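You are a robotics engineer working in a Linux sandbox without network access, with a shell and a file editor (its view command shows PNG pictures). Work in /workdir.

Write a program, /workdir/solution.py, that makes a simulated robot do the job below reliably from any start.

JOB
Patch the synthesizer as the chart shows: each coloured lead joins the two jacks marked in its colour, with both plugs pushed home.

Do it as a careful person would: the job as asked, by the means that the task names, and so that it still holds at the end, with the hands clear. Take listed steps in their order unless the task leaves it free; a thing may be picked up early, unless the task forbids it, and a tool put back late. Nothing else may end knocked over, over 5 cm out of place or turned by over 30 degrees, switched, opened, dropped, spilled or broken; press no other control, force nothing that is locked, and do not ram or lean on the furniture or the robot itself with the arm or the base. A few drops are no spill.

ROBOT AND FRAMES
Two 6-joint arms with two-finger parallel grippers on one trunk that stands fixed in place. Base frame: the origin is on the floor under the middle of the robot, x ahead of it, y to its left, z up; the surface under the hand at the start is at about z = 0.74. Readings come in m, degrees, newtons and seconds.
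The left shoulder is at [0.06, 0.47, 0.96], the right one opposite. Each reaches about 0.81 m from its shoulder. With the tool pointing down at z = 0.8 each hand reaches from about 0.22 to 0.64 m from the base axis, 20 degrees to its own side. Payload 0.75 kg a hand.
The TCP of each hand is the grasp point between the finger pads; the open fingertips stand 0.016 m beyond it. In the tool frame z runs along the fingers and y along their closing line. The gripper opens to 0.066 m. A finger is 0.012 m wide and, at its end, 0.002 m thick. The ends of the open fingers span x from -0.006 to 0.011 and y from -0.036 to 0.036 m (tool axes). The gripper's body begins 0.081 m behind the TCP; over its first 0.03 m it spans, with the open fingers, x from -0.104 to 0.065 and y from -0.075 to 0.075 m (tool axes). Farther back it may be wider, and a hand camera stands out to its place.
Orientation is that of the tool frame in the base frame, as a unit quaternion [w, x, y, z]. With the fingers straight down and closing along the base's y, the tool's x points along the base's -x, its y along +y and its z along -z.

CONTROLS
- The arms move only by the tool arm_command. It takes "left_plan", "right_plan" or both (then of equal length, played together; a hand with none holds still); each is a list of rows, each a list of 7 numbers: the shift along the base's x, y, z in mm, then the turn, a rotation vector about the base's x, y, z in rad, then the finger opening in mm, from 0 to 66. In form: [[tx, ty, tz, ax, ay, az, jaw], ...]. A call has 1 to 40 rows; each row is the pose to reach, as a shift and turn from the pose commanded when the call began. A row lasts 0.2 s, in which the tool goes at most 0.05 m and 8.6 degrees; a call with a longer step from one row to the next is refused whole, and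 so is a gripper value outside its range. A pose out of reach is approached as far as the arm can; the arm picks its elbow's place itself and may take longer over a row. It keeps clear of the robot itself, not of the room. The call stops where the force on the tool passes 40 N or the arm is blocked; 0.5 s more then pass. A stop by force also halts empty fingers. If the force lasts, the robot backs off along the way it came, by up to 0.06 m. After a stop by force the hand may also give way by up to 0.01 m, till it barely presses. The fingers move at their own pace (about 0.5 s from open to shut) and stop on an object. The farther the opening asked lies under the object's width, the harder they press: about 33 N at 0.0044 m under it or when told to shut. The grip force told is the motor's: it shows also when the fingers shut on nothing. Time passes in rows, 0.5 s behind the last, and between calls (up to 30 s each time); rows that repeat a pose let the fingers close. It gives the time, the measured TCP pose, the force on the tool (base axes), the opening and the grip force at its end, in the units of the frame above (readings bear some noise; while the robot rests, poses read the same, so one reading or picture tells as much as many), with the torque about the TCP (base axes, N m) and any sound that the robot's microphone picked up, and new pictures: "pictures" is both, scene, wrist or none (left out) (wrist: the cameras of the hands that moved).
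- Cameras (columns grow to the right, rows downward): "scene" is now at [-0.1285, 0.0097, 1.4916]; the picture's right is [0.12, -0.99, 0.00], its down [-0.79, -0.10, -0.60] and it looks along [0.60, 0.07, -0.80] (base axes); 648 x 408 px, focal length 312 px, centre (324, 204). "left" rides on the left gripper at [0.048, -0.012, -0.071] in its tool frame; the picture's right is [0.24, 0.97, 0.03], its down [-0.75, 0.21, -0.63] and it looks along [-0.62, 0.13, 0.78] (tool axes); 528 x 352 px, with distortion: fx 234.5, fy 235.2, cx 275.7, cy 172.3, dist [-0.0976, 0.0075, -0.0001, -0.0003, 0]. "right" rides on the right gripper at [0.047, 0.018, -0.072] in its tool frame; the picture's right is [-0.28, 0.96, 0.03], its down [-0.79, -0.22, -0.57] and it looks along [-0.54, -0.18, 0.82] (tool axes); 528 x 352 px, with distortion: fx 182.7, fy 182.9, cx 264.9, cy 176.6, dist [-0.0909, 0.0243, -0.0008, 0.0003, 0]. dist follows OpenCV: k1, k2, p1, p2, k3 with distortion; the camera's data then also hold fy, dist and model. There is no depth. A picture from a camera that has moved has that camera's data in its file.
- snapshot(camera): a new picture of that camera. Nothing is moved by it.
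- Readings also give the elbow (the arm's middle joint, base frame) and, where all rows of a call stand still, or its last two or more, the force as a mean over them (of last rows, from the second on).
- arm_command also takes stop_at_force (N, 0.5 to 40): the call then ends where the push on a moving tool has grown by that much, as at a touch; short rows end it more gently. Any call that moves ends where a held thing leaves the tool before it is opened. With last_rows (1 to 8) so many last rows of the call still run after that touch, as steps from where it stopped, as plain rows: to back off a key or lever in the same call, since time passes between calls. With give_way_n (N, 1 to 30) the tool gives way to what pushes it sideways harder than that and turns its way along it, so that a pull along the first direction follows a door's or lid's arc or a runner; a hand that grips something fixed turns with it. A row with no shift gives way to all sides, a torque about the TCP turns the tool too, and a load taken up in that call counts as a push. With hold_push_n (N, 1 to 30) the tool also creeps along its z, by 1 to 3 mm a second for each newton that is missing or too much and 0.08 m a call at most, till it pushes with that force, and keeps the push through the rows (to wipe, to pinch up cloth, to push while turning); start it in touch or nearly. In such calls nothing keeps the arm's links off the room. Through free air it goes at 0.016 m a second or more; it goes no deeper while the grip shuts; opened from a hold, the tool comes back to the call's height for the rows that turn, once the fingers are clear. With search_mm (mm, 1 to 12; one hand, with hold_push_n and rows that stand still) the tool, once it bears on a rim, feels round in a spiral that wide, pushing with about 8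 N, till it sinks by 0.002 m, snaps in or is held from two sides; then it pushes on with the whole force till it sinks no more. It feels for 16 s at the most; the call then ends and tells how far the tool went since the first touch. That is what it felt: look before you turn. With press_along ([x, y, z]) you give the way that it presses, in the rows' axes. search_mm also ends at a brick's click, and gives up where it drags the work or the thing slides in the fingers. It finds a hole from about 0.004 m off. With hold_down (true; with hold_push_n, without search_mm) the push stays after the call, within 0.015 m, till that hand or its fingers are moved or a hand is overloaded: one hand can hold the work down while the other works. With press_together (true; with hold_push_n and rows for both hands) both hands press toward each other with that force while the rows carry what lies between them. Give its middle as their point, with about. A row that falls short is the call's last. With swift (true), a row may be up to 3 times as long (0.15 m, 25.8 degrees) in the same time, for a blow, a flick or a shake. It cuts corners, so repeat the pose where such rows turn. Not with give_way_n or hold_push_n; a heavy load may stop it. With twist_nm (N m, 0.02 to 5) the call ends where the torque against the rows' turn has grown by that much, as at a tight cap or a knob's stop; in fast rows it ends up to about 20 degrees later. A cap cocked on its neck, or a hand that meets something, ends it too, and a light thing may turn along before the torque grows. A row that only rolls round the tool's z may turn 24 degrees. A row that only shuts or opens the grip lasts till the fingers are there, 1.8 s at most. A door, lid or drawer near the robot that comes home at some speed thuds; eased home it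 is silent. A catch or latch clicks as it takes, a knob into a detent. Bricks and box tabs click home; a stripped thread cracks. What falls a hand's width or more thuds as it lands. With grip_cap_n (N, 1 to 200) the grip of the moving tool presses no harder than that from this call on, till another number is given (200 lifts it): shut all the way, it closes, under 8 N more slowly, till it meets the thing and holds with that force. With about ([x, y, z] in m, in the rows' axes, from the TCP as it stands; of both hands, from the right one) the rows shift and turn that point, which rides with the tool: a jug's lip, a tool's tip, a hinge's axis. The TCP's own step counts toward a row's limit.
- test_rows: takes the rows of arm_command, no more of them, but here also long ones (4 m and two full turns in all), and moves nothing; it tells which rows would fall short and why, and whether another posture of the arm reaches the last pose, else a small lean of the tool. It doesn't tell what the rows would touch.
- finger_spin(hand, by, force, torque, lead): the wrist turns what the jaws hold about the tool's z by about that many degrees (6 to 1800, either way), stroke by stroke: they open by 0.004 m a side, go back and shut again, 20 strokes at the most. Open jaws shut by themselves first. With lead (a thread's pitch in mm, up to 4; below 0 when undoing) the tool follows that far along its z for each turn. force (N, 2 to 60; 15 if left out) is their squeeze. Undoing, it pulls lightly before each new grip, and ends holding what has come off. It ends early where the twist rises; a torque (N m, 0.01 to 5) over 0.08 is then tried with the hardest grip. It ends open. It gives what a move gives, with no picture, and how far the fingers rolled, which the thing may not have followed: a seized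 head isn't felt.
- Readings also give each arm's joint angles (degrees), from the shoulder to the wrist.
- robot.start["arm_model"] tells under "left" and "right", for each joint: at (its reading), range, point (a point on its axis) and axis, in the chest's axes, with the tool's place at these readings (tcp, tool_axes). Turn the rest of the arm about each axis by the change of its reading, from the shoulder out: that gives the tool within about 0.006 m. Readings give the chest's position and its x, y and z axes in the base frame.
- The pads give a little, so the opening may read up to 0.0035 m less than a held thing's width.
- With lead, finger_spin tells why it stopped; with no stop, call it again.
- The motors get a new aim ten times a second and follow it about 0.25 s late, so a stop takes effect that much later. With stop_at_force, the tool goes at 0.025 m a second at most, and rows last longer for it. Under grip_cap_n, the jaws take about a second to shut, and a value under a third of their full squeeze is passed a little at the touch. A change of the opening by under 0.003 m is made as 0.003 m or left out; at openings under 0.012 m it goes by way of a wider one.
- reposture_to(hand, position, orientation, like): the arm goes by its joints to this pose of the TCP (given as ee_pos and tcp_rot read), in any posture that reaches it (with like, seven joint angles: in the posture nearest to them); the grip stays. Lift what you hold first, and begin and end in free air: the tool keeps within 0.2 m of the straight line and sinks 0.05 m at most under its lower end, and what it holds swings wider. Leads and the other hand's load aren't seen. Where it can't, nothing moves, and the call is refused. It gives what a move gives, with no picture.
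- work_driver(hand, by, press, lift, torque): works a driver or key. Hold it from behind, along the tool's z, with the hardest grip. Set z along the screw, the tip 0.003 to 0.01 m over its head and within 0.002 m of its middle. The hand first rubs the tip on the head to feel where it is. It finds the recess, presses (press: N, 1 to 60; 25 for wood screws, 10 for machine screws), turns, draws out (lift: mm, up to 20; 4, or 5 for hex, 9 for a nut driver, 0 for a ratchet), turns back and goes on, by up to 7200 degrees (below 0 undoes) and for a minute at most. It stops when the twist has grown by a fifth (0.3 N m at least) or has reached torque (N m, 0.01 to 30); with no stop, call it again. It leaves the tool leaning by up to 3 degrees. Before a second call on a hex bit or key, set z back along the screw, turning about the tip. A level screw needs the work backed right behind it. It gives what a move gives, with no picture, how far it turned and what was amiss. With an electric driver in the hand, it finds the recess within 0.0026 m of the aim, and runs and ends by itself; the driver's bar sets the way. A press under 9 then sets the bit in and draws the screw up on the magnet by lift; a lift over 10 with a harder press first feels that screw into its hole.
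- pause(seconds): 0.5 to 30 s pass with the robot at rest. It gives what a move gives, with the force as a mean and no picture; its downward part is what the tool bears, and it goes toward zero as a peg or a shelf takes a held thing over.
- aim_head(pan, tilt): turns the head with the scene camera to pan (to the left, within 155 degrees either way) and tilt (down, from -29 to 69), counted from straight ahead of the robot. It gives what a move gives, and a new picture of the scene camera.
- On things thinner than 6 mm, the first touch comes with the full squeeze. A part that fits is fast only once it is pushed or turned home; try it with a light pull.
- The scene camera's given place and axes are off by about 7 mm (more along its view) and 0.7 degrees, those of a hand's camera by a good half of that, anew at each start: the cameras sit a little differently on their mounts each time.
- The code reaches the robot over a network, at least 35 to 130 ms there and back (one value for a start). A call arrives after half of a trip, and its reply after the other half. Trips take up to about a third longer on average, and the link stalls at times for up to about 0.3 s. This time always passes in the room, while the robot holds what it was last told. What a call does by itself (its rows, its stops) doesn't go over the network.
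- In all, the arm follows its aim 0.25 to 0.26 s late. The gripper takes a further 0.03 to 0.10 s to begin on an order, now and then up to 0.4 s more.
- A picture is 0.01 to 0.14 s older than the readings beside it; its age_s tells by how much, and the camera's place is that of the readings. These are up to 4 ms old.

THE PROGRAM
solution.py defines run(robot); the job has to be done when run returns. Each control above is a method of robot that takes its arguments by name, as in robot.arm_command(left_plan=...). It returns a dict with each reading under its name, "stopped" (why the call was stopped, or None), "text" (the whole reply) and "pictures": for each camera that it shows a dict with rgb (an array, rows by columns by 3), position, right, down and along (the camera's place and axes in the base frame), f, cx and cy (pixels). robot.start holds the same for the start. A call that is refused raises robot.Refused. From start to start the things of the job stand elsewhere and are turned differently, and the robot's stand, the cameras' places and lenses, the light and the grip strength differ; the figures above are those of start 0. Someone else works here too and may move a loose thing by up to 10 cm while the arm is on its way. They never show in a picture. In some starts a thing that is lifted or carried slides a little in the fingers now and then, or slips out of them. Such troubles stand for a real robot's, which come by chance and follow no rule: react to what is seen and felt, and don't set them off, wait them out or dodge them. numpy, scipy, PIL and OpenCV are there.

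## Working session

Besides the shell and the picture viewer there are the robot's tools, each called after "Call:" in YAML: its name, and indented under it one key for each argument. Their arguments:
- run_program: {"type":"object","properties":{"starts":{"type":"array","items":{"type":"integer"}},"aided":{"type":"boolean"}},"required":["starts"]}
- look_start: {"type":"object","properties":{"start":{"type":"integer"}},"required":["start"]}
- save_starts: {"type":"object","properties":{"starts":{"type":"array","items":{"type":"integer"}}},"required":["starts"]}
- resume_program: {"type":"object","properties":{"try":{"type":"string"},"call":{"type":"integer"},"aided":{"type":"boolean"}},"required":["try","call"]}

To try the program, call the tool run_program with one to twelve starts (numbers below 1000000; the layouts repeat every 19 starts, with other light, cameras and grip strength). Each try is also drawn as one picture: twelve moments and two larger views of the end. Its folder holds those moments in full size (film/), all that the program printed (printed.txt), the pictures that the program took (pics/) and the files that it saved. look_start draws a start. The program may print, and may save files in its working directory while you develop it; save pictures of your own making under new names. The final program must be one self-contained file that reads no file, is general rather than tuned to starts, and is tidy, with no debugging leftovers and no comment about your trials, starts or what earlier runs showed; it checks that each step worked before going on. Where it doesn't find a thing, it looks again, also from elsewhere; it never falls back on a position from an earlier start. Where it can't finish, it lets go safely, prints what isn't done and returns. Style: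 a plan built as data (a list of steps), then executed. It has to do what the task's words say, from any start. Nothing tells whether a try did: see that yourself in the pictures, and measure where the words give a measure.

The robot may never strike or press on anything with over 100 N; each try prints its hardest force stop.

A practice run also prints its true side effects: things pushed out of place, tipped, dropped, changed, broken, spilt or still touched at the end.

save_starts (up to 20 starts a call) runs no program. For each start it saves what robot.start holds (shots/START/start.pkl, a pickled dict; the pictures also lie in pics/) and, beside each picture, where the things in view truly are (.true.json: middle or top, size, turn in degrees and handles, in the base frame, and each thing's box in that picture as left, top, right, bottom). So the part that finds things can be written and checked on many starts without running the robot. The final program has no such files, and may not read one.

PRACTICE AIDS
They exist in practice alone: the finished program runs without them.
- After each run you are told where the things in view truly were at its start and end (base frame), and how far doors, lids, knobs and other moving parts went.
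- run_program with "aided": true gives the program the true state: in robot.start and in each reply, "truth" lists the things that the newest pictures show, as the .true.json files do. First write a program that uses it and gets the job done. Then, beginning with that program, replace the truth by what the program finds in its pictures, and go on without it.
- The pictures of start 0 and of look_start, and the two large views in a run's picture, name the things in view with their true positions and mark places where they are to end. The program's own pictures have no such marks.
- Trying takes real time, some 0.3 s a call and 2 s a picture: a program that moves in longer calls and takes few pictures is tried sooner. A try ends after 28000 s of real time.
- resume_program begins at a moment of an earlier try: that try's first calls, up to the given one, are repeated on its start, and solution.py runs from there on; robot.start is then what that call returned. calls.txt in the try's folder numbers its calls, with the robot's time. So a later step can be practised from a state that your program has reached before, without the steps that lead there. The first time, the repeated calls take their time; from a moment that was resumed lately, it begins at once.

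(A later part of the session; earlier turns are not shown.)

Call:
run_program:
  starts: [99,133,138,139,140,142,143,144,146,147,149,151]

```text
start 99: the program ran to its end; ended at 2368 s after 1546 calls; force stops 0; side effects: none; picture: runs/046_start99/film.png
truly, at the start (base frame, m): red patch lead middle [0.444, -0.348, 0.739]; red plug middle [0.401, -0.256, 0.744], turned 177.0 degrees; red plug middle [0.48, -0.219, 0.744], turned 164.0 degrees; orange patch lead middle [0.415, 0.433, 0.74]; orange plug middle [0.398, 0.319, 0.744], turned -53.0 degrees; orange plug middle [0.434, 0.32, 0.744], turned 3.0 degrees; yellow patch lead middle [0.364, 0.335, 0.739]; yellow plug middle [0.319, 0.229, 0.744], turned 28.0 degrees; yellow plug middle [0.354, 0.22, 0.744], turned -3.0 degrees; green patch lead middle [0.54, 0.374, 0.739]; green plug middle [0.51, 0.257, 0.744], turned 37.0 degrees; green plug middle [0.568, 0.265, 0.744], turned 25.0 degrees; teal patch lead middle [0.701, 0.356, 0.739]; teal plug middle [0.611, 0.274, 0.744], turned -18.0 degrees; teal plug middle [0.733, 0.23, 0.744], turned 180.0 degrees; blue patch lead middle [0.505, -0.408, 0.739]
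truly, at the end (base frame, m): red patch lead middle [0.485, 0.11, 0.866]; red plug middle [0.502, 0.09, 0.805], turned 82.0 degrees; red plug middle [0.514, 0.179, 0.805], turned 164.0 degrees; orange patch lead middle [0.45, 0.092, 0.862]; orange plug middle [0.465, 0.186, 0.805], turned 50.0 degrees; orange plug middle [0.495, 0.046, 0.805], turned 84.0 degrees; yellow patch lead middle [0.453, 0.097, 0.854]; yellow plug middle [0.508, 0.135, 0.805], turned 35.0 degrees; yellow plug middle [0.453, 0.097, 0.805], turned 92.0 degrees; green patch lead middle [0.427, 0.024, 0.874]; green plug middle [0.489, 0.001, 0.805], turned 103.0 degrees; green plug middle [0.404, 0.104, 0.805], turned 37.0 degrees; teal patch lead middle [0.403, 0.004, 0.871]; teal plug middle [0.434, -0.036, 0.805], turned 78.0 degrees; teal plug middle [0.447, 0.052, 0.805], turned -48.0 degrees; blue patch lead middle [0.397, 0.013, 0.868]

start 133: the program ran to its end; ended at 2117 s after 1366 calls; force stops 0; side effects: none; picture: runs/046_start133/film.png
truly, at the start (base frame, m): red patch lead middle [0.455, -0.305, 0.743]; red plug middle [0.41, -0.213, 0.747], turned 5.0 degrees; red plug middle [0.47, -0.182, 0.747], turned 179.0 degrees; orange patch lead middle [0.455, 0.467, 0.743]; orange plug middle [0.398, 0.38, 0.747], turned -9.0 degrees; orange plug middle [0.447, 0.344, 0.747], turned 147.0 degrees; yellow patch lead middle [0.321, 0.441, 0.743]; yellow plug middle [0.33, 0.324, 0.747], turned -169.0 degrees; yellow plug middle [0.383, 0.348, 0.747], turned -158.0 degrees; green patch lead middle [0.613, 0.449, 0.743]; green plug middle [0.578, 0.348, 0.747], turned 162.0 degrees; green plug middle [0.593, 0.337, 0.747], turned 15.0 degrees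; teal patch lead middle [0.677, 0.425, 0.743]; teal plug middle [0.637, 0.321, 0.747], turned 75.0 degrees; teal plug middle [0.688, 0.31, 0.747], turned 171.0 degrees; blue patch lead middle [0.501, -0.273, 0.745]
truly, at the end (base frame, m): red patch lead middle [0.543, 0.155, 0.859]; red plug middle [0.569, 0.221, 0.803], turned 125.0 degrees; red plug middle [0.562, 0.139, 0.803], turned 68.0 degrees; orange patch lead middle [0.508, 0.137, 0.85]; orange plug middle [0.558, 0.098, 0.803], turned 85.0 degrees; orange plug middle [0.525, 0.225, 0.803], turned -45.0 degrees; yellow patch lead middle [0.52, 0.136, 0.851]; yellow plug middle [0.517, 0.143, 0.803], turned 76.0 degrees; yellow plug middle [0.566, 0.18, 0.803], turned -21.0 degrees; green patch lead middle [0.5, 0.07, 0.862]; green plug middle [0.472, 0.147, 0.803], turned 30.0 degrees; green plug middle [0.555, 0.057, 0.803], turned 105.0 degrees; teal patch lead middle [0.489, 0.036, 0.869]; teal plug middle [0.506, 0.02, 0.803], turned 111.0 degrees; teal plug middle [0.514, 0.102, 0.803], turned 7.0 degrees; blue patch lead middle [0.49, 0.042, 0.859]

start 138: the program ran to its end; ended at 2125 s after 1337 calls; force stops 0; side effects: none; picture: runs/046_start138/film.png
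truly, at the start (base frame, m): red patch lead middle [0.265, -0.309, 0.741]; red plug middle [0.313, -0.209, 0.744], turned -33.0 degrees; red plug middle [0.338, -0.227, 0.744], turned -35.0 degrees; orange patch lead middle [0.328, 0.419, 0.742]; orange plug middle [0.32, 0.303, 0.745], turned 149.0 degrees; orange plug middle [0.361, 0.321, 0.744], turned 5.0 degrees; yellow patch lead middle [0.264, 0.425, 0.742]; yellow plug middle [0.252, 0.346, 0.744], turned 14.0 degrees; yellow plug middle [0.233, 0.308, 0.744], turned -50.0 degrees; green patch lead middle [0.512, 0.401, 0.74]; green plug middle [0.479, 0.295, 0.744], turned 3.0 degrees; green plug middle [0.515, 0.291, 0.744], turned 161.0 degrees; teal patch lead middle [0.698, 0.289, 0.74]; teal plug middle [0.591, 0.235, 0.744], turned -41.0 degrees; teal plug middle [0.663, 0.183, 0.744], turned 3.0 degrees; blue patch lead middle [0.407, -0.35, 0.74]
truly, at the end (base frame, m): red patch lead middle [0.377, 0.093, 0.846]; red plug middle [0.413, 0.087, 0.797], turned 42.0 degrees; red plug middle [0.394, 0.163, 0.797], turned -33.0 degrees; orange patch lead middle [0.372, 0.076, 0.832]; orange plug middle [0.422, 0.049, 0.797], turned 79.0 degrees; orange plug middle [0.352, 0.153, 0.797], turned 45.0 degrees; yellow patch lead middle [0.371, 0.089, 0.861]; yellow plug middle [0.403, 0.125, 0.797], turned -27.0 degrees; yellow plug middle [0.371, 0.077, 0.797], turned 129.0 degrees; green patch lead middle [0.38, 0.009, 0.859]; green plug middle [0.431, 0.01, 0.797], turned 88.0 degrees; green plug middle [0.329, 0.067, 0.797], turned 51.0 degrees; teal patch lead middle [0.367, -0.023, 0.862]; teal plug middle [0.398, -0.038, 0.798], turned 59.0 degrees; teal plug middle [0.38, 0.038, 0.797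], turned 29.0 degrees; blue patch lead middle [0.358, -0.019, 0.845]

start 139: the program ran to its end; ended at 2408 s after 1535 calls; force stops 0; side effects: none; picture: runs/046_start139/film.png
truly, at the start (base frame, m): red patch lead middle [0.449, -0.342, 0.739]; red plug middle [0.407, -0.229, 0.743], turned -174.0 degrees; red plug middle [0.477, -0.231, 0.743], turned 176.0 degrees; orange patch lead middle [0.453, 0.454, 0.741]; orange plug middle [0.403, 0.357, 0.743], turned 168.0 degrees; orange plug middle [0.442, 0.334, 0.743], turned 169.0 degrees; yellow patch lead middle [0.348, 0.415, 0.742]; yellow plug middle [0.292, 0.299, 0.744], turned -161.0 degrees; yellow plug middle [0.316, 0.346, 0.743], turned 114.0 degrees; green patch lead middle [0.572, 0.447, 0.739]; green plug middle [0.536, 0.345, 0.743], turned 6.0 degrees; green plug middle [0.585, 0.326, 0.743], turned 173.0 degrees; teal patch lead middle [0.658, 0.366, 0.739]; teal plug middle [0.664, 0.248, 0.743], turned 19.0 degrees; teal plug middle [0.731, 0.275, 0.743], turned -167.0 degrees; blue patch lead middle [0.663, -0.227, 0.739]
truly, at the end (base frame, m): red patch lead middle [0.464, 0.109, 0.858]; red plug middle [0.478, 0.189, 0.803], turned 116.0 degrees; red plug middle [0.48, 0.102, 0.803], turned 66.0 degrees; orange patch lead middle [0.43, 0.101, 0.85]; orange plug middle [0.481, 0.058, 0.803], turned 79.0 degrees; orange plug middle [0.43, 0.188, 0.803], turned 28.0 degrees; yellow patch lead middle [0.434, 0.104, 0.864]; yellow plug middle [0.432, 0.101, 0.803], turned 78.0 degrees; yellow plug middle [0.479, 0.146, 0.803], turned -14.0 degrees; green patch lead middle [0.419, 0.026, 0.867]; green plug middle [0.384, 0.1, 0.803], turned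 63.0 degrees; green plug middle [0.482, 0.015, 0.803], turned 81.0 degrees; teal patch lead middle [0.411, -0.005, 0.868]; teal plug middle [0.435, -0.03, 0.803], turned 125.0 degrees; teal plug middle [0.433, 0.057, 0.803], turned 20.0 degrees; blue patch lead middle [0.398, -0.003, 0.855]

start 140: the program ran to its end; ended at 2190 s after 1391 calls; force stops 0; side effects: none; picture: runs/046_start140/film.png
truly, at the start (base frame, m): red patch lead middle [0.375, -0.244, 0.736]; red plug middle [0.328, -0.148, 0.74], turned 14.0 degrees; red plug middle [0.365, -0.126, 0.74], turned 21.0 degrees; orange patch lead middle [0.399, 0.492, 0.736]; orange plug middle [0.365, 0.392, 0.74], turned 174.0 degrees; orange plug middle [0.405, 0.37, 0.74], turned 142.0 degrees; yellow patch lead middle [0.316, 0.464, 0.736]; yellow plug middle [0.276, 0.357, 0.74], turned 2.0 degrees; yellow plug middle [0.348, 0.348, 0.74], turned 14.0 degrees; green patch lead middle [0.543, 0.489, 0.736]; green plug middle [0.507, 0.389, 0.74], turned 172.0 degrees; green plug middle [0.53, 0.372, 0.74], turned 159.0 degrees; teal patch lead middle [0.689, 0.413, 0.736]; teal plug middle [0.578, 0.386, 0.74], turned -27.0 degrees; teal plug middle [0.614, 0.319, 0.74], turned 128.0 degrees; blue patch lead middle [0.44, -0.265, 0.736]
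truly, at the end (base frame, m): red patch lead middle [0.433, 0.191, 0.862]; red plug middle [0.459, 0.176, 0.799], turned 82.0 degrees; red plug middle [0.445, 0.261, 0.799], turned 168.0 degrees; orange patch lead middle [0.424, 0.172, 0.851]; orange plug middle [0.399, 0.254, 0.799], turned 2.0 degrees; orange plug middle [0.465, 0.134, 0.799], turned 101.0 degrees; yellow patch lead middle [0.417, 0.162, 0.85]; yellow plug middle [0.452, 0.218, 0.799], turned 5.0 degrees; yellow plug middle [0.412, 0.169, 0.799], turned 119.0 degrees; green patch lead middle [0.412, 0.099, 0.859]; green plug middle [0.472, 0.091, 0.799], turned 79.0 degrees; green plug middle [0.366, 0.162, 0.799], turned -5.0 degrees; teal patch lead middle [0.405, 0.06, 0.87]; teal plug middle [0.432, 0.042, 0.799], turned 47.0 degrees; teal plug middle [0.419, 0.127, 0.799], turned 6.0 degrees; blue patch lead middle [0.417, 0.093, 0.854]

start 142: the program ran to its end; ended at 2089 s after 1359 calls; force stops 3, the hardest at 40 N; side effects: patch orange is still touched; patch green is still touched; patch blue is still touched; patch purple is still touched; picture: runs/046_start142/film.png
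truly, at the start (base frame, m): red patch lead middle [0.405, -0.299, 0.738]; red plug middle [0.411, -0.187, 0.742], turned 164.0 degrees; red plug middle [0.446, -0.195, 0.742], turned 149.0 degrees; orange patch lead middle [0.437, 0.441, 0.741]; orange plug middle [0.398, 0.382, 0.742], turned -3.0 degrees; orange plug middle [0.39, 0.319, 0.742], turned -50.0 degrees; yellow patch lead middle [0.323, 0.455, 0.738]; yellow plug middle [0.312, 0.344, 0.742], turned 171.0 degrees; yellow plug middle [0.374, 0.349, 0.741], turned -170.0 degrees; green patch lead middle [0.591, 0.482, 0.738]; green plug middle [0.556, 0.376, 0.742], turned 16.0 degrees; green plug middle [0.591, 0.37, 0.742], turned 163.0 degrees; teal patch lead middle [0.669, 0.46, 0.738]; teal plug middle [0.618, 0.347, 0.742], turned -10.0 degrees; teal plug middle [0.728, 0.358, 0.742], turned 61.0 degrees; blue patch lead middle [0.509, -0.266, 0.738]
truly, at the end (base frame, m): red patch lead middle [0.397, 0.21, 0.854]; red plug middle [0.445, 0.276, 0.797], turned 129.0 degrees; red plug middle [0.41, 0.202, 0.797], turned 35.0 degrees; orange patch lead middle [0.368, 0.211, 0.838]; orange plug middle [0.405, 0.296, 0.797], turned 10.0 degrees; orange plug middle [0.392, 0.165, 0.797], turned 67.0 degrees; yellow patch lead middle [0.378, 0.207, 0.844]; yellow plug middle [0.428, 0.239, 0.797], turned 3.0 degrees; yellow plug middle [0.369, 0.222, 0.797], turned 54.0 degrees; green patch lead middle [0.327, 0.165, 0.864]; green plug middle [0.374, 0.128, 0.797], turned 57.0 degrees; green plug middle [0.329, 0.241, 0.797], turned 3.0 degrees; teal patch lead middle [0.313, 0.127, 0.863]; teal plug middle [0.352, 0.185, 0.797], turned -67.0 degrees; blue patch lead middle [0.319, 0.155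, 0.897]; blue plug middle [0.311, 0.204, 0.799], turned 133.0 degrees
EXC

start 143: the program ran to its end; ended at 2247 s after 1418 calls; force stops 0; side effects: none; picture: runs/046_start143/film.png
truly, at the start (base frame, m): red patch lead middle [0.365, -0.384, 0.746]; red plug middle [0.324, -0.276, 0.75], turned 27.0 degrees; red plug middle [0.37, -0.27, 0.75], turned 11.0 degrees; orange patch lead middle [0.247, 0.36, 0.746]; orange plug middle [0.242, 0.245, 0.75], turned 36.0 degrees; orange plug middle [0.277, 0.249, 0.75], turned 40.0 degrees; yellow patch lead middle [0.302, 0.458, 0.746]; yellow plug middle [0.25, 0.356, 0.75], turned 163.0 degrees; yellow plug middle [0.286, 0.345, 0.75], turned 8.0 degrees; green patch lead middle [0.518, 0.426, 0.746]; green plug middle [0.47, 0.319, 0.75], turned 2.0 degrees; green plug middle [0.561, 0.31, 0.75], turned -176.0 degrees; teal patch lead middle [0.606, 0.391, 0.746]; teal plug middle [0.607, 0.285, 0.75], turned 27.0 degrees; teal plug middle [0.649, 0.279, 0.75], turned 19.0 degrees; blue patch lead middle [0.407, -0.301, 0.746]
truly, at the end (base frame, m): red patch lead middle [0.414, 0.113, 0.872]; red plug middle [0.439, 0.189, 0.809], turned 165.0 degrees; orange patch lead middle [0.392, 0.107, 0.848]; orange plug middle [0.432, 0.058, 0.809], turned 71.0 degrees; orange plug middle [0.391, 0.191, 0.809], turned 11.0 degrees; yellow patch lead middle [0.388, 0.109, 0.871]; yellow plug middle [0.386, 0.104, 0.809], turned -143.0 degrees; yellow plug middle [0.437, 0.145, 0.81], turned -70.0 degrees; green patch lead middle [0.367, 0.03, 0.868]; green plug middle [0.43, 0.014, 0.809], turned 103.0 degrees; green plug middle [0.338, 0.106, 0.809], turned 10.0 degrees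; teal patch lead middle [0.354, -0.011, 0.874]; teal plug middle [0.38, -0.027, 0.809], turned 85.0 degrees; teal plug middle [0.384, 0.06, 0.809], turned -3.0 degrees; blue patch lead middle [0.357, 0.007, 0.856]; blue plug middle [0.336, 0.063, 0.809], turned 174.0 degrees

start 144: the program ran to its end; ended at 2383 s after 1503 calls; force stops 0; side effects: patch yellow is still touched; picture: runs/046_start144/film.png
truly, at the start (base frame, m): red patch lead middle [0.269, -0.227, 0.737]; red plug middle [0.217, -0.124, 0.742], turned 30.0 degrees; red plug middle [0.252, -0.114, 0.742], turned 172.0 degrees; orange patch lead middle [0.293, 0.408, 0.738]; orange plug middle [0.284, 0.294, 0.741], turned 2.0 degrees; orange plug middle [0.32, 0.296, 0.741], turned 9.0 degrees; yellow patch lead middle [0.256, 0.403, 0.738]; yellow plug middle [0.202, 0.302, 0.741], turned -19.0 degrees; yellow plug middle [0.234, 0.29, 0.741], turned -16.0 degrees; green patch lead middle [0.428, 0.413, 0.737]; green plug middle [0.425, 0.299, 0.742], turned 25.0 degrees; green plug middle [0.46, 0.303, 0.742], turned 178.0 degrees; teal patch lead middle [0.558, 0.428, 0.737]; teal plug middle [0.499, 0.299, 0.741], turned -7.0 degrees; teal plug middle [0.6, 0.344, 0.742], turned 161.0 degrees; blue patch lead middle [0.382, -0.31, 0.737]
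truly, at the end (base frame, m): red patch lead middle [0.303, 0.082, 0.865]; red plug middle [0.307, 0.157, 0.802], turned 131.0 degrees; red plug middle [0.339, 0.074, 0.802], turned 82.0 degrees; orange patch lead middle [0.27, 0.041, 0.85]; orange plug middle [0.261, 0.14, 0.802], turned -5.0 degrees; orange plug middle [0.355, 0.033, 0.802], turned 104.0 degrees; yellow patch lead middle [0.17, 0.016, 0.846]; yellow plug middle [0.259, 0.018, 0.84], turned 101.0 degrees; yellow plug middle [0.235, 0.072, 0.812], turned 73.0 degrees; green patch lead middle [0.309, -0.018, 0.862]; green plug middle [0.248, 0.039, 0.802], turned 79.0 degrees; green plug middle [0.371, -0.009, 0.802], turned 87.0 degrees; teal patch lead middle [0.311, -0.061, 0.874]; teal plug middle [0.342, -0.068, 0.802], turned 86.0 degrees; teal plug middle [0.31, 0.015, 0.802], turned -30.0 degrees; blue patch lead middle [0.311, -0.055, 0.854]

start 146: the program ran to its end; ended at 2311 s after 1513 calls; force stops 0; side effects: none; picture: runs/046_start146/film.png
truly, at the start (base frame, m): red patch lead middle [0.419, -0.272, 0.748]; red plug middle [0.388, -0.173, 0.752], turned 125.0 degrees; red plug middle [0.428, -0.155, 0.752], turned 168.0 degrees; orange patch lead middle [0.321, 0.441, 0.748]; orange plug middle [0.348, 0.338, 0.752], turned 7.0 degrees; orange plug middle [0.366, 0.343, 0.752], turned -171.0 degrees; yellow patch lead middle [0.248, 0.314, 0.751]; yellow plug middle [0.268, 0.192, 0.753], turned -161.0 degrees; yellow plug middle [0.274, 0.248, 0.752], turned 153.0 degrees; green patch lead middle [0.438, 0.471, 0.75]; green plug middle [0.46, 0.355, 0.752], turned 11.0 degrees; green plug middle [0.49, 0.385, 0.752], turned 10.0 degrees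; teal patch lead middle [0.549, 0.494, 0.748]; teal plug middle [0.529, 0.391, 0.752], turned -176.0 degrees; teal plug middle [0.58, 0.379, 0.752], turned 162.0 degrees; blue patch lead middle [0.518, -0.285, 0.748]
truly, at the end (base frame, m): red patch lead middle [0.479, 0.158, 0.872]; red plug middle [0.494, 0.145, 0.806], turned 90.0 degrees; red plug middle [0.492, 0.224, 0.806], turned 148.0 degrees; orange patch lead middle [0.443, 0.14, 0.848]; orange plug middle [0.496, 0.105, 0.806], turned 84.0 degrees; orange plug middle [0.448, 0.222, 0.806], turned 4.0 degrees; yellow patch lead middle [0.445, 0.14, 0.851]; yellow plug middle [0.493, 0.184, 0.806], turned 96.0 degrees; yellow plug middle [0.451, 0.143, 0.806], turned 97.0 degrees; green patch lead middle [0.448, 0.071, 0.862]; green plug middle [0.408, 0.142, 0.806], turned 58.0 degrees; green plug middle [0.497, 0.065, 0.806], turned 79.0 degrees; teal patch lead middle [0.438, 0.027, 0.86]; teal plug middle [0.455, 0.024, 0.806], turned 118.0 degrees; teal plug middle [0.452, 0.104, 0.806], turned -13.0 degrees; blue patch lead middle [0.42, 0.049, 0.849]

start 147: the program ran to its end; ended at 4445 s after 2688 calls; force stops 0; side effects: none; picture: runs/046_start147/film.png
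truly, at the start (base frame, m): red patch lead middle [0.358, -0.356, 0.751]; red plug middle [0.343, -0.242, 0.754], turned 2.0 degrees; red plug middle [0.374, -0.251, 0.754], turned 0.0 degrees; orange patch lead middle [0.479, 0.408, 0.752]; orange plug middle [0.359, 0.432, 0.754], turned 102.0 degrees; orange plug middle [0.42, 0.287, 0.754], turned 162.0 degrees; yellow patch lead middle [0.325, 0.335, 0.75]; yellow plug middle [0.345, 0.209, 0.754], turned -167.0 degrees; yellow plug middle [0.394, 0.263, 0.754], turned -161.0 degrees; green patch lead middle [0.598, 0.403, 0.75]; green plug middle [0.564, 0.296, 0.754], turned -8.0 degrees; green plug middle [0.598, 0.291, 0.754], turned 165.0 degrees; teal patch lead middle [0.673, 0.378, 0.75]; teal plug middle [0.669, 0.266, 0.754], turned 168.0 degrees; teal plug middle [0.738, 0.28, 0.754], turned 72.0 degrees; blue patch lead middle [0.408, -0.36, 0.752]
truly, at the end (base frame, m): red patch lead middle [0.514, 0.103, 0.874]; red plug middle [0.537, 0.086, 0.81], turned -102.0 degrees; red plug middle [0.544, 0.168, 0.81], turned 154.0 degrees; orange patch lead middle [0.486, 0.079, 0.859]; orange plug middle [0.534, 0.045, 0.81], turned -81.0 degrees; orange plug middle [0.499, 0.171, 0.81], turned 95.0 degrees; yellow patch lead middle [0.488, 0.093, 0.862]; yellow plug middle [0.541, 0.127, 0.81], turned 76.0 degrees; yellow plug middle [0.493, 0.09, 0.81], turned 109.0 degrees; green patch lead middle [0.479, 0.01, 0.869]; green plug middle [0.448, 0.093, 0.81], turned 24.0 degrees; green plug middle [0.531, 0.004, 0.81], turned 98.0 degrees; teal patch lead middle [0.473, -0.018, 0.879]; teal plug middle [0.483, -0.033, 0.81], turned 130.0 degrees; teal plug middle [0.489, 0.049, 0.81], turned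 -28.0 degrees; blue patch lead middle [0.463, 0.003, 0.868]

start 149: the program ran to its end; ended at 2369 s after 1507 calls; force stops 0; side effects: none; picture: runs/046_start149/film.png
truly, at the start (base frame, m): red patch lead middle [0.388, -0.322, 0.737]; red plug middle [0.367, -0.211, 0.741], turned 22.0 degrees; red plug middle [0.404, -0.21, 0.741], turned 170.0 degrees; orange patch lead middle [0.356, 0.485, 0.737]; orange plug middle [0.318, 0.379, 0.741], turned 38.0 degrees; orange plug middle [0.355, 0.371, 0.741], turned 165.0 degrees; yellow patch lead middle [0.225, 0.416, 0.737]; yellow plug middle [0.246, 0.301, 0.741], turned -164.0 degrees; yellow plug middle [0.292, 0.328, 0.741], turned -156.0 degrees; green patch lead middle [0.519, 0.455, 0.737]; green plug middle [0.472, 0.352, 0.741], turned -180.0 degrees; green plug middle [0.534, 0.34, 0.741], turned 156.0 degrees; teal patch lead middle [0.611, 0.433, 0.737]; teal plug middle [0.574, 0.327, 0.741], turned -1.0 degrees; teal plug middle [0.609, 0.321, 0.741], turned 38.0 degrees; blue patch lead middle [0.443, -0.335, 0.737]
truly, at the end (base frame, m): red patch lead middle [0.448, 0.121, 0.863]; red plug middle [0.465, 0.108, 0.798], turned 72.0 degrees; red plug middle [0.451, 0.191, 0.798], turned 148.0 degrees; orange patch lead middle [0.419, 0.104, 0.858]; orange plug middle [0.406, 0.183, 0.798], turned 21.0 degrees; orange plug middle [0.473, 0.067, 0.798], turned 58.0 degrees; yellow patch lead middle [0.423, 0.096, 0.849]; yellow plug middle [0.458, 0.149, 0.798], turned 5.0 degrees; yellow plug middle [0.42, 0.1, 0.798], turned 89.0 degrees; green patch lead middle [0.427, 0.031, 0.856]; green plug middle [0.375, 0.092, 0.798], turned 13.0 degrees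; green plug middle [0.48, 0.026, 0.798], turned 67.0 degrees; teal patch lead middle [0.417, -0.009, 0.859]; teal plug middle [0.442, -0.024, 0.798], turned 61.0 degrees; teal plug middle [0.428, 0.059, 0.798], turned 21.0 degrees; blue patch lead middle [0.399, 0.0, 0.842]

start 151: the program ran to its end; ended at 2211 s after 1373 calls; force stops 0; side effects: none; picture: runs/046_start151/film.png
truly, at the start (base frame, m): red patch lead middle [0.425, -0.17, 0.751]; red plug middle [0.469, -0.064, 0.755], turned 142.0 degrees; red plug middle [0.503, -0.092, 0.755], turned 141.0 degrees; orange patch lead middle [0.305, 0.499, 0.751]; orange plug middle [0.301, 0.386, 0.755], turned 17.0 degrees; orange plug middle [0.326, 0.392, 0.755], turned -180.0 degrees; yellow patch lead middle [0.246, 0.456, 0.751]; yellow plug middle [0.209, 0.353, 0.755], turned 0.0 degrees; yellow plug middle [0.269, 0.34, 0.755], turned 26.0 degrees; green patch lead middle [0.453, 0.548, 0.751]; green plug middle [0.437, 0.443, 0.755], turned 4.0 degrees; green plug middle [0.464, 0.433, 0.755], turned 173.0 degrees; teal patch lead middle [0.581, 0.506, 0.751]; teal plug middle [0.566, 0.398, 0.755], turned 17.0 degrees; teal plug middle [0.657, 0.407, 0.755], turned -159.0 degrees; blue patch lead middle [0.513, -0.211, 0.751]
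truly, at the end (base frame, m): red patch lead middle [0.44, 0.223, 0.877]; red plug middle [0.454, 0.303, 0.81], turned 158.0 degrees; orange patch lead middle [0.42, 0.209, 0.869]; orange plug middle [0.411, 0.295, 0.81], turned 10.0 degrees; yellow patch lead middle [0.434, 0.209, 0.873]; yellow plug middle [0.462, 0.263, 0.81], turned -15.0 degrees; yellow plug middle [0.425, 0.215, 0.81], turned 80.0 degrees; green patch lead middle [0.418, 0.135, 0.878]; green plug middle [0.381, 0.208, 0.81], turned 50.0 degrees; green plug middle [0.482, 0.143, 0.81], turned 80.0 degrees; teal patch lead middle [0.42, 0.107, 0.869]; teal plug middle [0.446, 0.096, 0.81], turned 116.0 degrees; blue patch lead middle [0.424, 0.114, 0.86]; blue plug middle [0.388, 0.168, 0.81], turned 123.0 degrees; purple patch lead middle [0.457, 0.087, 0.846]; purple plug middle [0.489, 0.103, 0.81], turned 49.0 degrees
```

```bash
cd /workdir && python sm.py 46
```

```text
start99 
  white: P75 H103 C115 Ir131.. H154 T167 Ir173.. L198 
  pink: P209 H226 H238 C250 Ir266.. <NOT SNAPPED> S324 <pink plug does not go home> Ir327b.. H381 T395 Ir401.. L427 
  purple: P438 H455 H465 C477 Ir493.. H523 T538 Ir544.. L571 
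  blue: P582 H599 C611 Il635.. H663 T678 Il684.. L708 
  teal: P719 H735 H745 C757 Il773bb.. H851 T864 Il870.. L893 
  green: P904 H920 H930 C942 Il958b.. SHED1005 H1008 T1021 Il1027.. L1053 
  orange: P1064 H1080 H1090 C1102 Il1118.. H1145 T1160 Il1168..... L1226 
  yellow: P1237 H1254 H1264 C1276 Il1293.. H1321 T1334 Il1341bb.. L1398 
  red: P1410 H1427 C1439 Il1455.. H1485 T1500 Il1508.. L1533 <SEATED 18>
start133 
  white: P75 H99 C111 <left hand does not see white plug> C117 HANG117 <left hand does not see white plug> C120 HANG120 Ir137.. H163 T175 Ir181.. L209 
  pink: P220 H236 C248 Il264.. H291 T305 Il312.. L338 
  purple: P349 H365 C377 Il393.. H417 T432 Il441.. L467 
  blue: P478 H495 C507 Il524.. H553 T568 Il574.. L597 
  teal: P608 H624 H634 C646 Il662.. H690 T705 Il711.. L739 
  green: P750 H772 H784 C796 Il812bb.. H876 T891 Il897.. L924 
  orange: P935 H951 H963 C975 Il991.. H1018 T1033 Il1039.. L1063 
  yellow: P1074 H1090 H1100 C1112 Il1128.. H1157 T1170 Il1176b.. L1223 
  red: P1234 H1250 C1262 Il1278.. H1306 T1321 Il1329.. L1353 <SEATED 18>
start138 
  white: P75 H99 C111 Ir127.. H152 <right hand does not see white plug> H158 T170 Ir176... L215 
  pink: P226 H242 C254 Il270.. H295 T308 Il314.. L337 
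  purple: P348 H364 C376 Il392.. H417 T430 Il436.. L458 
  blue: P469 H486 C498 Il516.. H544 T557 Il563.. L585 
  teal: P596 H612 H622 C634 Il650bb.. H720 T733 Il739.. L766 
  green: P777 H793 H805 C817 Il833.. H857 T871 Il877.. L900 
  orange: P911 H932 H942 C954 Il970.. H998 T1011 Il1017.. L1042 
  yellow: P1053 H1080 <right hand does not see yellow plug> H1083 H1093 C1105 Il1121.. H1151 T1164 Il1170.. L1196 
  red: P1207 H1224 C1236 Il1252.. H1280 T1293 Il1299.. L1324 <SEATED 18>
start139 
  white: P75 H91 <right hand does not see white plug> H94 C106 Ir122.. H148 T162 Ir168.. L197 
  pink: P208 H226 H236 C248 Ir264.. H293 T308 Ir314.. L349 
  purple: P360 H376 C388 Il404.. H428 T442 Il448.. L470 
  blue: P482 <no blue plug was found that can be picked up> P546 <no blue plug was found that can be picked up> P610 D644 <blue lead had to be laid elsewhere first> P653 H671 <left arm cannot go straight there> H676 C688 HANG688 Il713.. H742 T757 Il766.. L793 
  teal: P804 H820 H830 C842 Il858bb.. H928 T941 Il947.. L973 
  green: P984 H1000 H1010 C1022 Il1038.. H1068 T1083 Il1091.. L1114 
  orange: P1125 H1141 H1151 C1163 Il1179.. H1204 T1218 Il1226.. L1248 
  yellow: P1259 H1275 H1285 C1297 Il1313.. H1339 T1352 Il1359.. L1385 
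  red: P1397 H1413 C1425 Il1442.. H1472 T1486 Il1493.. L1522 <SEATED 18>
start140 
  white: P75 H91 <right hand does not see white plug> H94 <right hand does not see white plug> H97 C109 Ir133... H168 T181 Ir187.. L215 
  pink: P226 H242 C254 Il270.. H298 T313 Il319.. L343 
  purple: P354 H371 C383 Il407.. H431 T446 Il453.. L476 
  blue: P487 H503 C515 Il531.. H557 T570 Il576.. L604 
  teal: P615 H631 H641 C653 Il669.. H692 <something holds left arm back> SHED694 H700 T712 <right hand got no good hold> T720 Il727.. L750 
  green: P761 H777 H787 C799 Il815.. H842 T855 Il862.. L890 
  orange: P898 H914 H924 C936 Il952.. H980 T993 Il999.. L1026 
  yellow: P1037 H1053 H1063 C1075 Il1091.. H1118 T1131 Il1137bb.. L1209 
  red: P1220 H1236 C1248 Il1266b.. H1316 T1329 Il1337... L1378 <SEATED 18>
start142 
  white: P75 H91 C103 Ir119.. H144 T159 Ir165.. L190 
  pink: P201 H222 C234 Il250.. H278 T291 Il297.. L319 
  purple: P330 H346 C358 Il374.. H399 T414 Il421.. L446 
  blue: P457 H473 C485 Il501.. H530 T545 Il551.. L577 
  teal: P588 H604 H614 C626 Il642b S674 <teal plug does not find its jack> Il677bb.. H740 T753 Il759.. L782 
  green: P794 H810 H822 C834 Il850.. H877 T892 Il900.. L925 
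  orange: P936 H954 H964 C976 Il992.. H1017 T1032 Il1040.. L1074 
  yellow: P1085 H1101 H1111 C1123 Il1139.. H1168 T1181 Il1187.. L1212 
  red: P1224 H1241 C1253 Il1269.. H1296 T1311 Il1319.. L1345 <a move was stopped: stopped in row 4 (right hand): force on > SHED1356 <a move was stopped: stopped in row 26 (right hand): force on>
start143 
  white: P75 H91 <right hand does not see white plug> H96 <right hand does not see white plug> H101 C113 Ir129.. H154 T169 Ir175.. L201 <something holds left arm back> 
  pink: P211 H232 C244 Il260.. H286 T299 Il305.. L327 
  purple: P338 H355 C367 Il384.. H412 T425 Il431.. L456 
  blue: P467 H484 C496 Il512.. H543 T556 Il562.. L589 
  teal: P600 H616 H626 C638 Il654.. H697 T710 Il716.. L744 
  green: P755 H771 H781 C793 Il809bb.. H870 T883 Il889.. L914 
  orange: P925 H943 H953 C965 Il981.. H1006 T1019 Il1025.. L1050 
  yellow: P1061 H1079 H1089 C1101 Il1117bb... H1194 T1207 Il1215bb.. L1275 
  red: P1287 H1303 C1315 Il1331.. H1358 T1371 Il1378.. L1405 <SEATED 18>
start144 
  white: P75 H91 C103 <left hand does not see white plug> C111 HANG111 Ir128 S136 <white plug does not find its jack> H140 C152 HANG152 Ir169b.. H213 T226 Ir232.. L254 
  pink: P265 H281 C293 Il309.. H338 T351 Il357.. L388 
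  purple: P399 H416 C428 Il444.. H474 T487 Il494.. L518 
  blue: P529 H545 C557 Il581.. H615 T628 Il634.. L659 
  teal: P670 H686 H696 C708 Il724.. H755 T768 Il774.. L801 
  green: P812 H828 H838 C850 Il866.. H893 T907 Il914.. L938 
  orange: P946 H962 H972 C984 Il1001.. H1030 T1044 Il1050.. L1079 
  yellow: P1090 H1106 H1116 C1128 Il1145 <something holds right arm back> SHED1149 Il1151bb.. H1215 T1228 Il1234.. L1262 
  red: P1274 H1309 C1321 Il1337...... S1402 <red plug does not find its jack> Il1405b.. H1450 T1463 Il1469.. L1493 <SEATED 18>
start146 
  white: P75 H91 <right hand does not see white plug> H94 C106 Ir122.. H147 T162 Ir168.. L194 
  pink: P205 H222 C234 Il250.. H279 T294 Il301..... S368 <pink plug does not find its jack> T371 Il377b.. S415 <pink plug does not find its jack> H418 H430 T442 Il448b... L498 
  purple: P509 H525 C537 Il554.. H580 T595 Il601.. L624 
  blue: P632 H648 C660 Il676.. H702 T717 Il724.. L746 
  teal: P757 H773 H783 C795 Il811bb.. H876 T890 Il896.. L922 
  green: P933 H949 H959 C971 Il987.. H1011 T1026 Il1034.. L1057 
  orange: P1068 H1095 H1105 C1117 Il1133.. H1159 T1172 Il1178.. L1206 
  yellow: P1217 H1249 H1259 C1271 Il1287.. H1316 T1329 <right hand got no good hold> T1337 Il1343.. L1367 
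  red: P1378 H1395 C1407 Il1423.. H1453 T1467 Il1473.. L1500 <SEATED 18>
start147 
  white: P75 H99 C111 Ir127 S135 <white plug does not find its jack> Ir138 S146 <white plug does not find its jack> H150 C162 <left hand does not see white plug> C164 HANG164 <left hand does not see white plug> C167 HANG167 <left hand does not see white plug> C170 HANG170 <left hand does not see white plug> C173 HANG173 <left hand does not see white plug> Ir176b.. P223 <white plug is no longer where it was seen> P267 <right hand got no good hold> U317 S336 H339 H351 C363 HANG363 <left hand does not see white plug> C366 HANG366 <left hand does not see white plug> C369 HANG369 <left hand does not see white plug> C376 HANG376 <left hand does not see white plug> Ir379b.. P425 D465 <white lead had to be laid elsewhere first> U470 S490 H493 H503 C515 HANG515 <left hand does not see white plug> C518 HANG518 <left hand does not see white plug> C521 HANG521 Ir538b.. <NOT SNAPPED> S622 <something holds right arm back> Ir626b...... S708 <white plug does not find its jack> H712 <white plug has turned in left hand> H715 C727 HANG727 <left hand does not see white plug> C730 HANG730 <left hand does not see white plug> Ir735b...... S823 <white plug does not find its jack> D826 <something holds right arm back> <a move was stopped: out of reach> <GAVE UP white> 
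  pink: P833 <something holds right arm back> SHED855 P859 H891 H901 C913 Ir929.. H952 T967 Ir973.. L997 
  purple: P1008 H1024 H1038 C1050 Ir1067bb.. H1132 T1145 Ir1151bb.... S1242 <purple plug does not find its jack> H1245 H1257 T1269 Ir1275bb.. L1347 
  blue: P1358 H1375 C1387 Il1403.. H1433 T1446 Il1452.. L1476 
  teal: P1487 H1507 H1517 C1529 Il1545.. H1584 T1597 Il1603.. L1628 
  green: P1639 H1655 H1665 C1677 Il1694bb.. H1758 T1773 Il1779.. L1804 
  orange: P1815 H1831 H1841 C1853 Il1869.. H1897 T1911 Il1919.. L1946 
  yellow: P1957 H1977 H1987 C1999 Il2016.. H2045 T2060 Il2066bb.. L2126 
  red: P2138 H2163 C2180 HANG2180 Il2197 S2206 <red plug does not find its jack> Il2209b.. H2254 T2269 Il2277.. L2301 
  white: P2312 H2333 H2343 C2355 HANG2355 <left hand does not see white plug> C2358 HANG2358 <left hand does not see white plug> C2361 HANG2361 <left hand does not see white plug> C2367 HANG2367 <left hand does not see white plug> C2373 HANG2373 <left hand does not see white plug> Ir2380bb.. P2446 H2511 H2524 T2536 Ir2542...... S2611 <white plug does not find its jack> T2614 Ir2620b.. L2674 <SEATED 18>
start149 
  white: P75 H91 C103 Ir127.. H154 T167 Ir173.. L198 
  pink: P209 H226 H236 C248 Ir264.. <NOT SNAPPED> S338 <pink plug does not go home> H342 C354 Ir370b.. H416 <pink plug has turned in left hand> H422 T434 Ir440.. L489 
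  purple: P500 H516 C528 Il544 S552 <purple plug does not find its jack> Il555b.. H600 T614 Il620.. L647 
  blue: P658 H675 C687 Il703.. H734 T747 Il753.. L777 
  teal: P788 H804 H814 C826 Il842bb.. H915 T927 Il933.. L957 
  green: P968 H984 H996 C1008 Il1024.. H1049 T1064 Il1070.. L1092 
  orange: P1103 H1119 H1129 C1143 Il1159.. H1188 T1201 Il1207.. L1229 
  yellow: P1240 H1256 H1266 C1278 Il1294.. H1323 T1336 Il1343.. L1367 
  red: P1378 H1396 C1408 Il1424.. H1451 T1464 Il1470.. L1494 <SEATED 18>
start151 
  white: P75 H91 H101 C113 Il129.. H157 T171 Il177.. L205 
  pink: P216 H234 C246 Il262.. H289 T304 Il310.. L333 
  purple: P344 <right hand got no good hold> P381 H413 <left hand got no good hold> H422 C434 HANG434 Il451... H490 T505 Il511.. L534 
  blue: P545 H562 C574 Il590.. H620 T633 Il639.. L664 
  teal: P675 H691 H701 C713 Il729.. H758 T771 Il777.. L802 
  green: P813 H829 H841 C853 Il869.. H892 T905 Il911.. L941 
  orange: P952 H968 H978 C990 Il1006.. H1034 T1047 Il1055.. L1083 
  yellow: P1094 H1111 H1121 C1133 Il1149.. H1175 T1190 Il1196... L1233 
  red: P1244 H1260 C1272 Il1289.. H1313 T1327 Il1335.. L1360 <SEATED 18>
```

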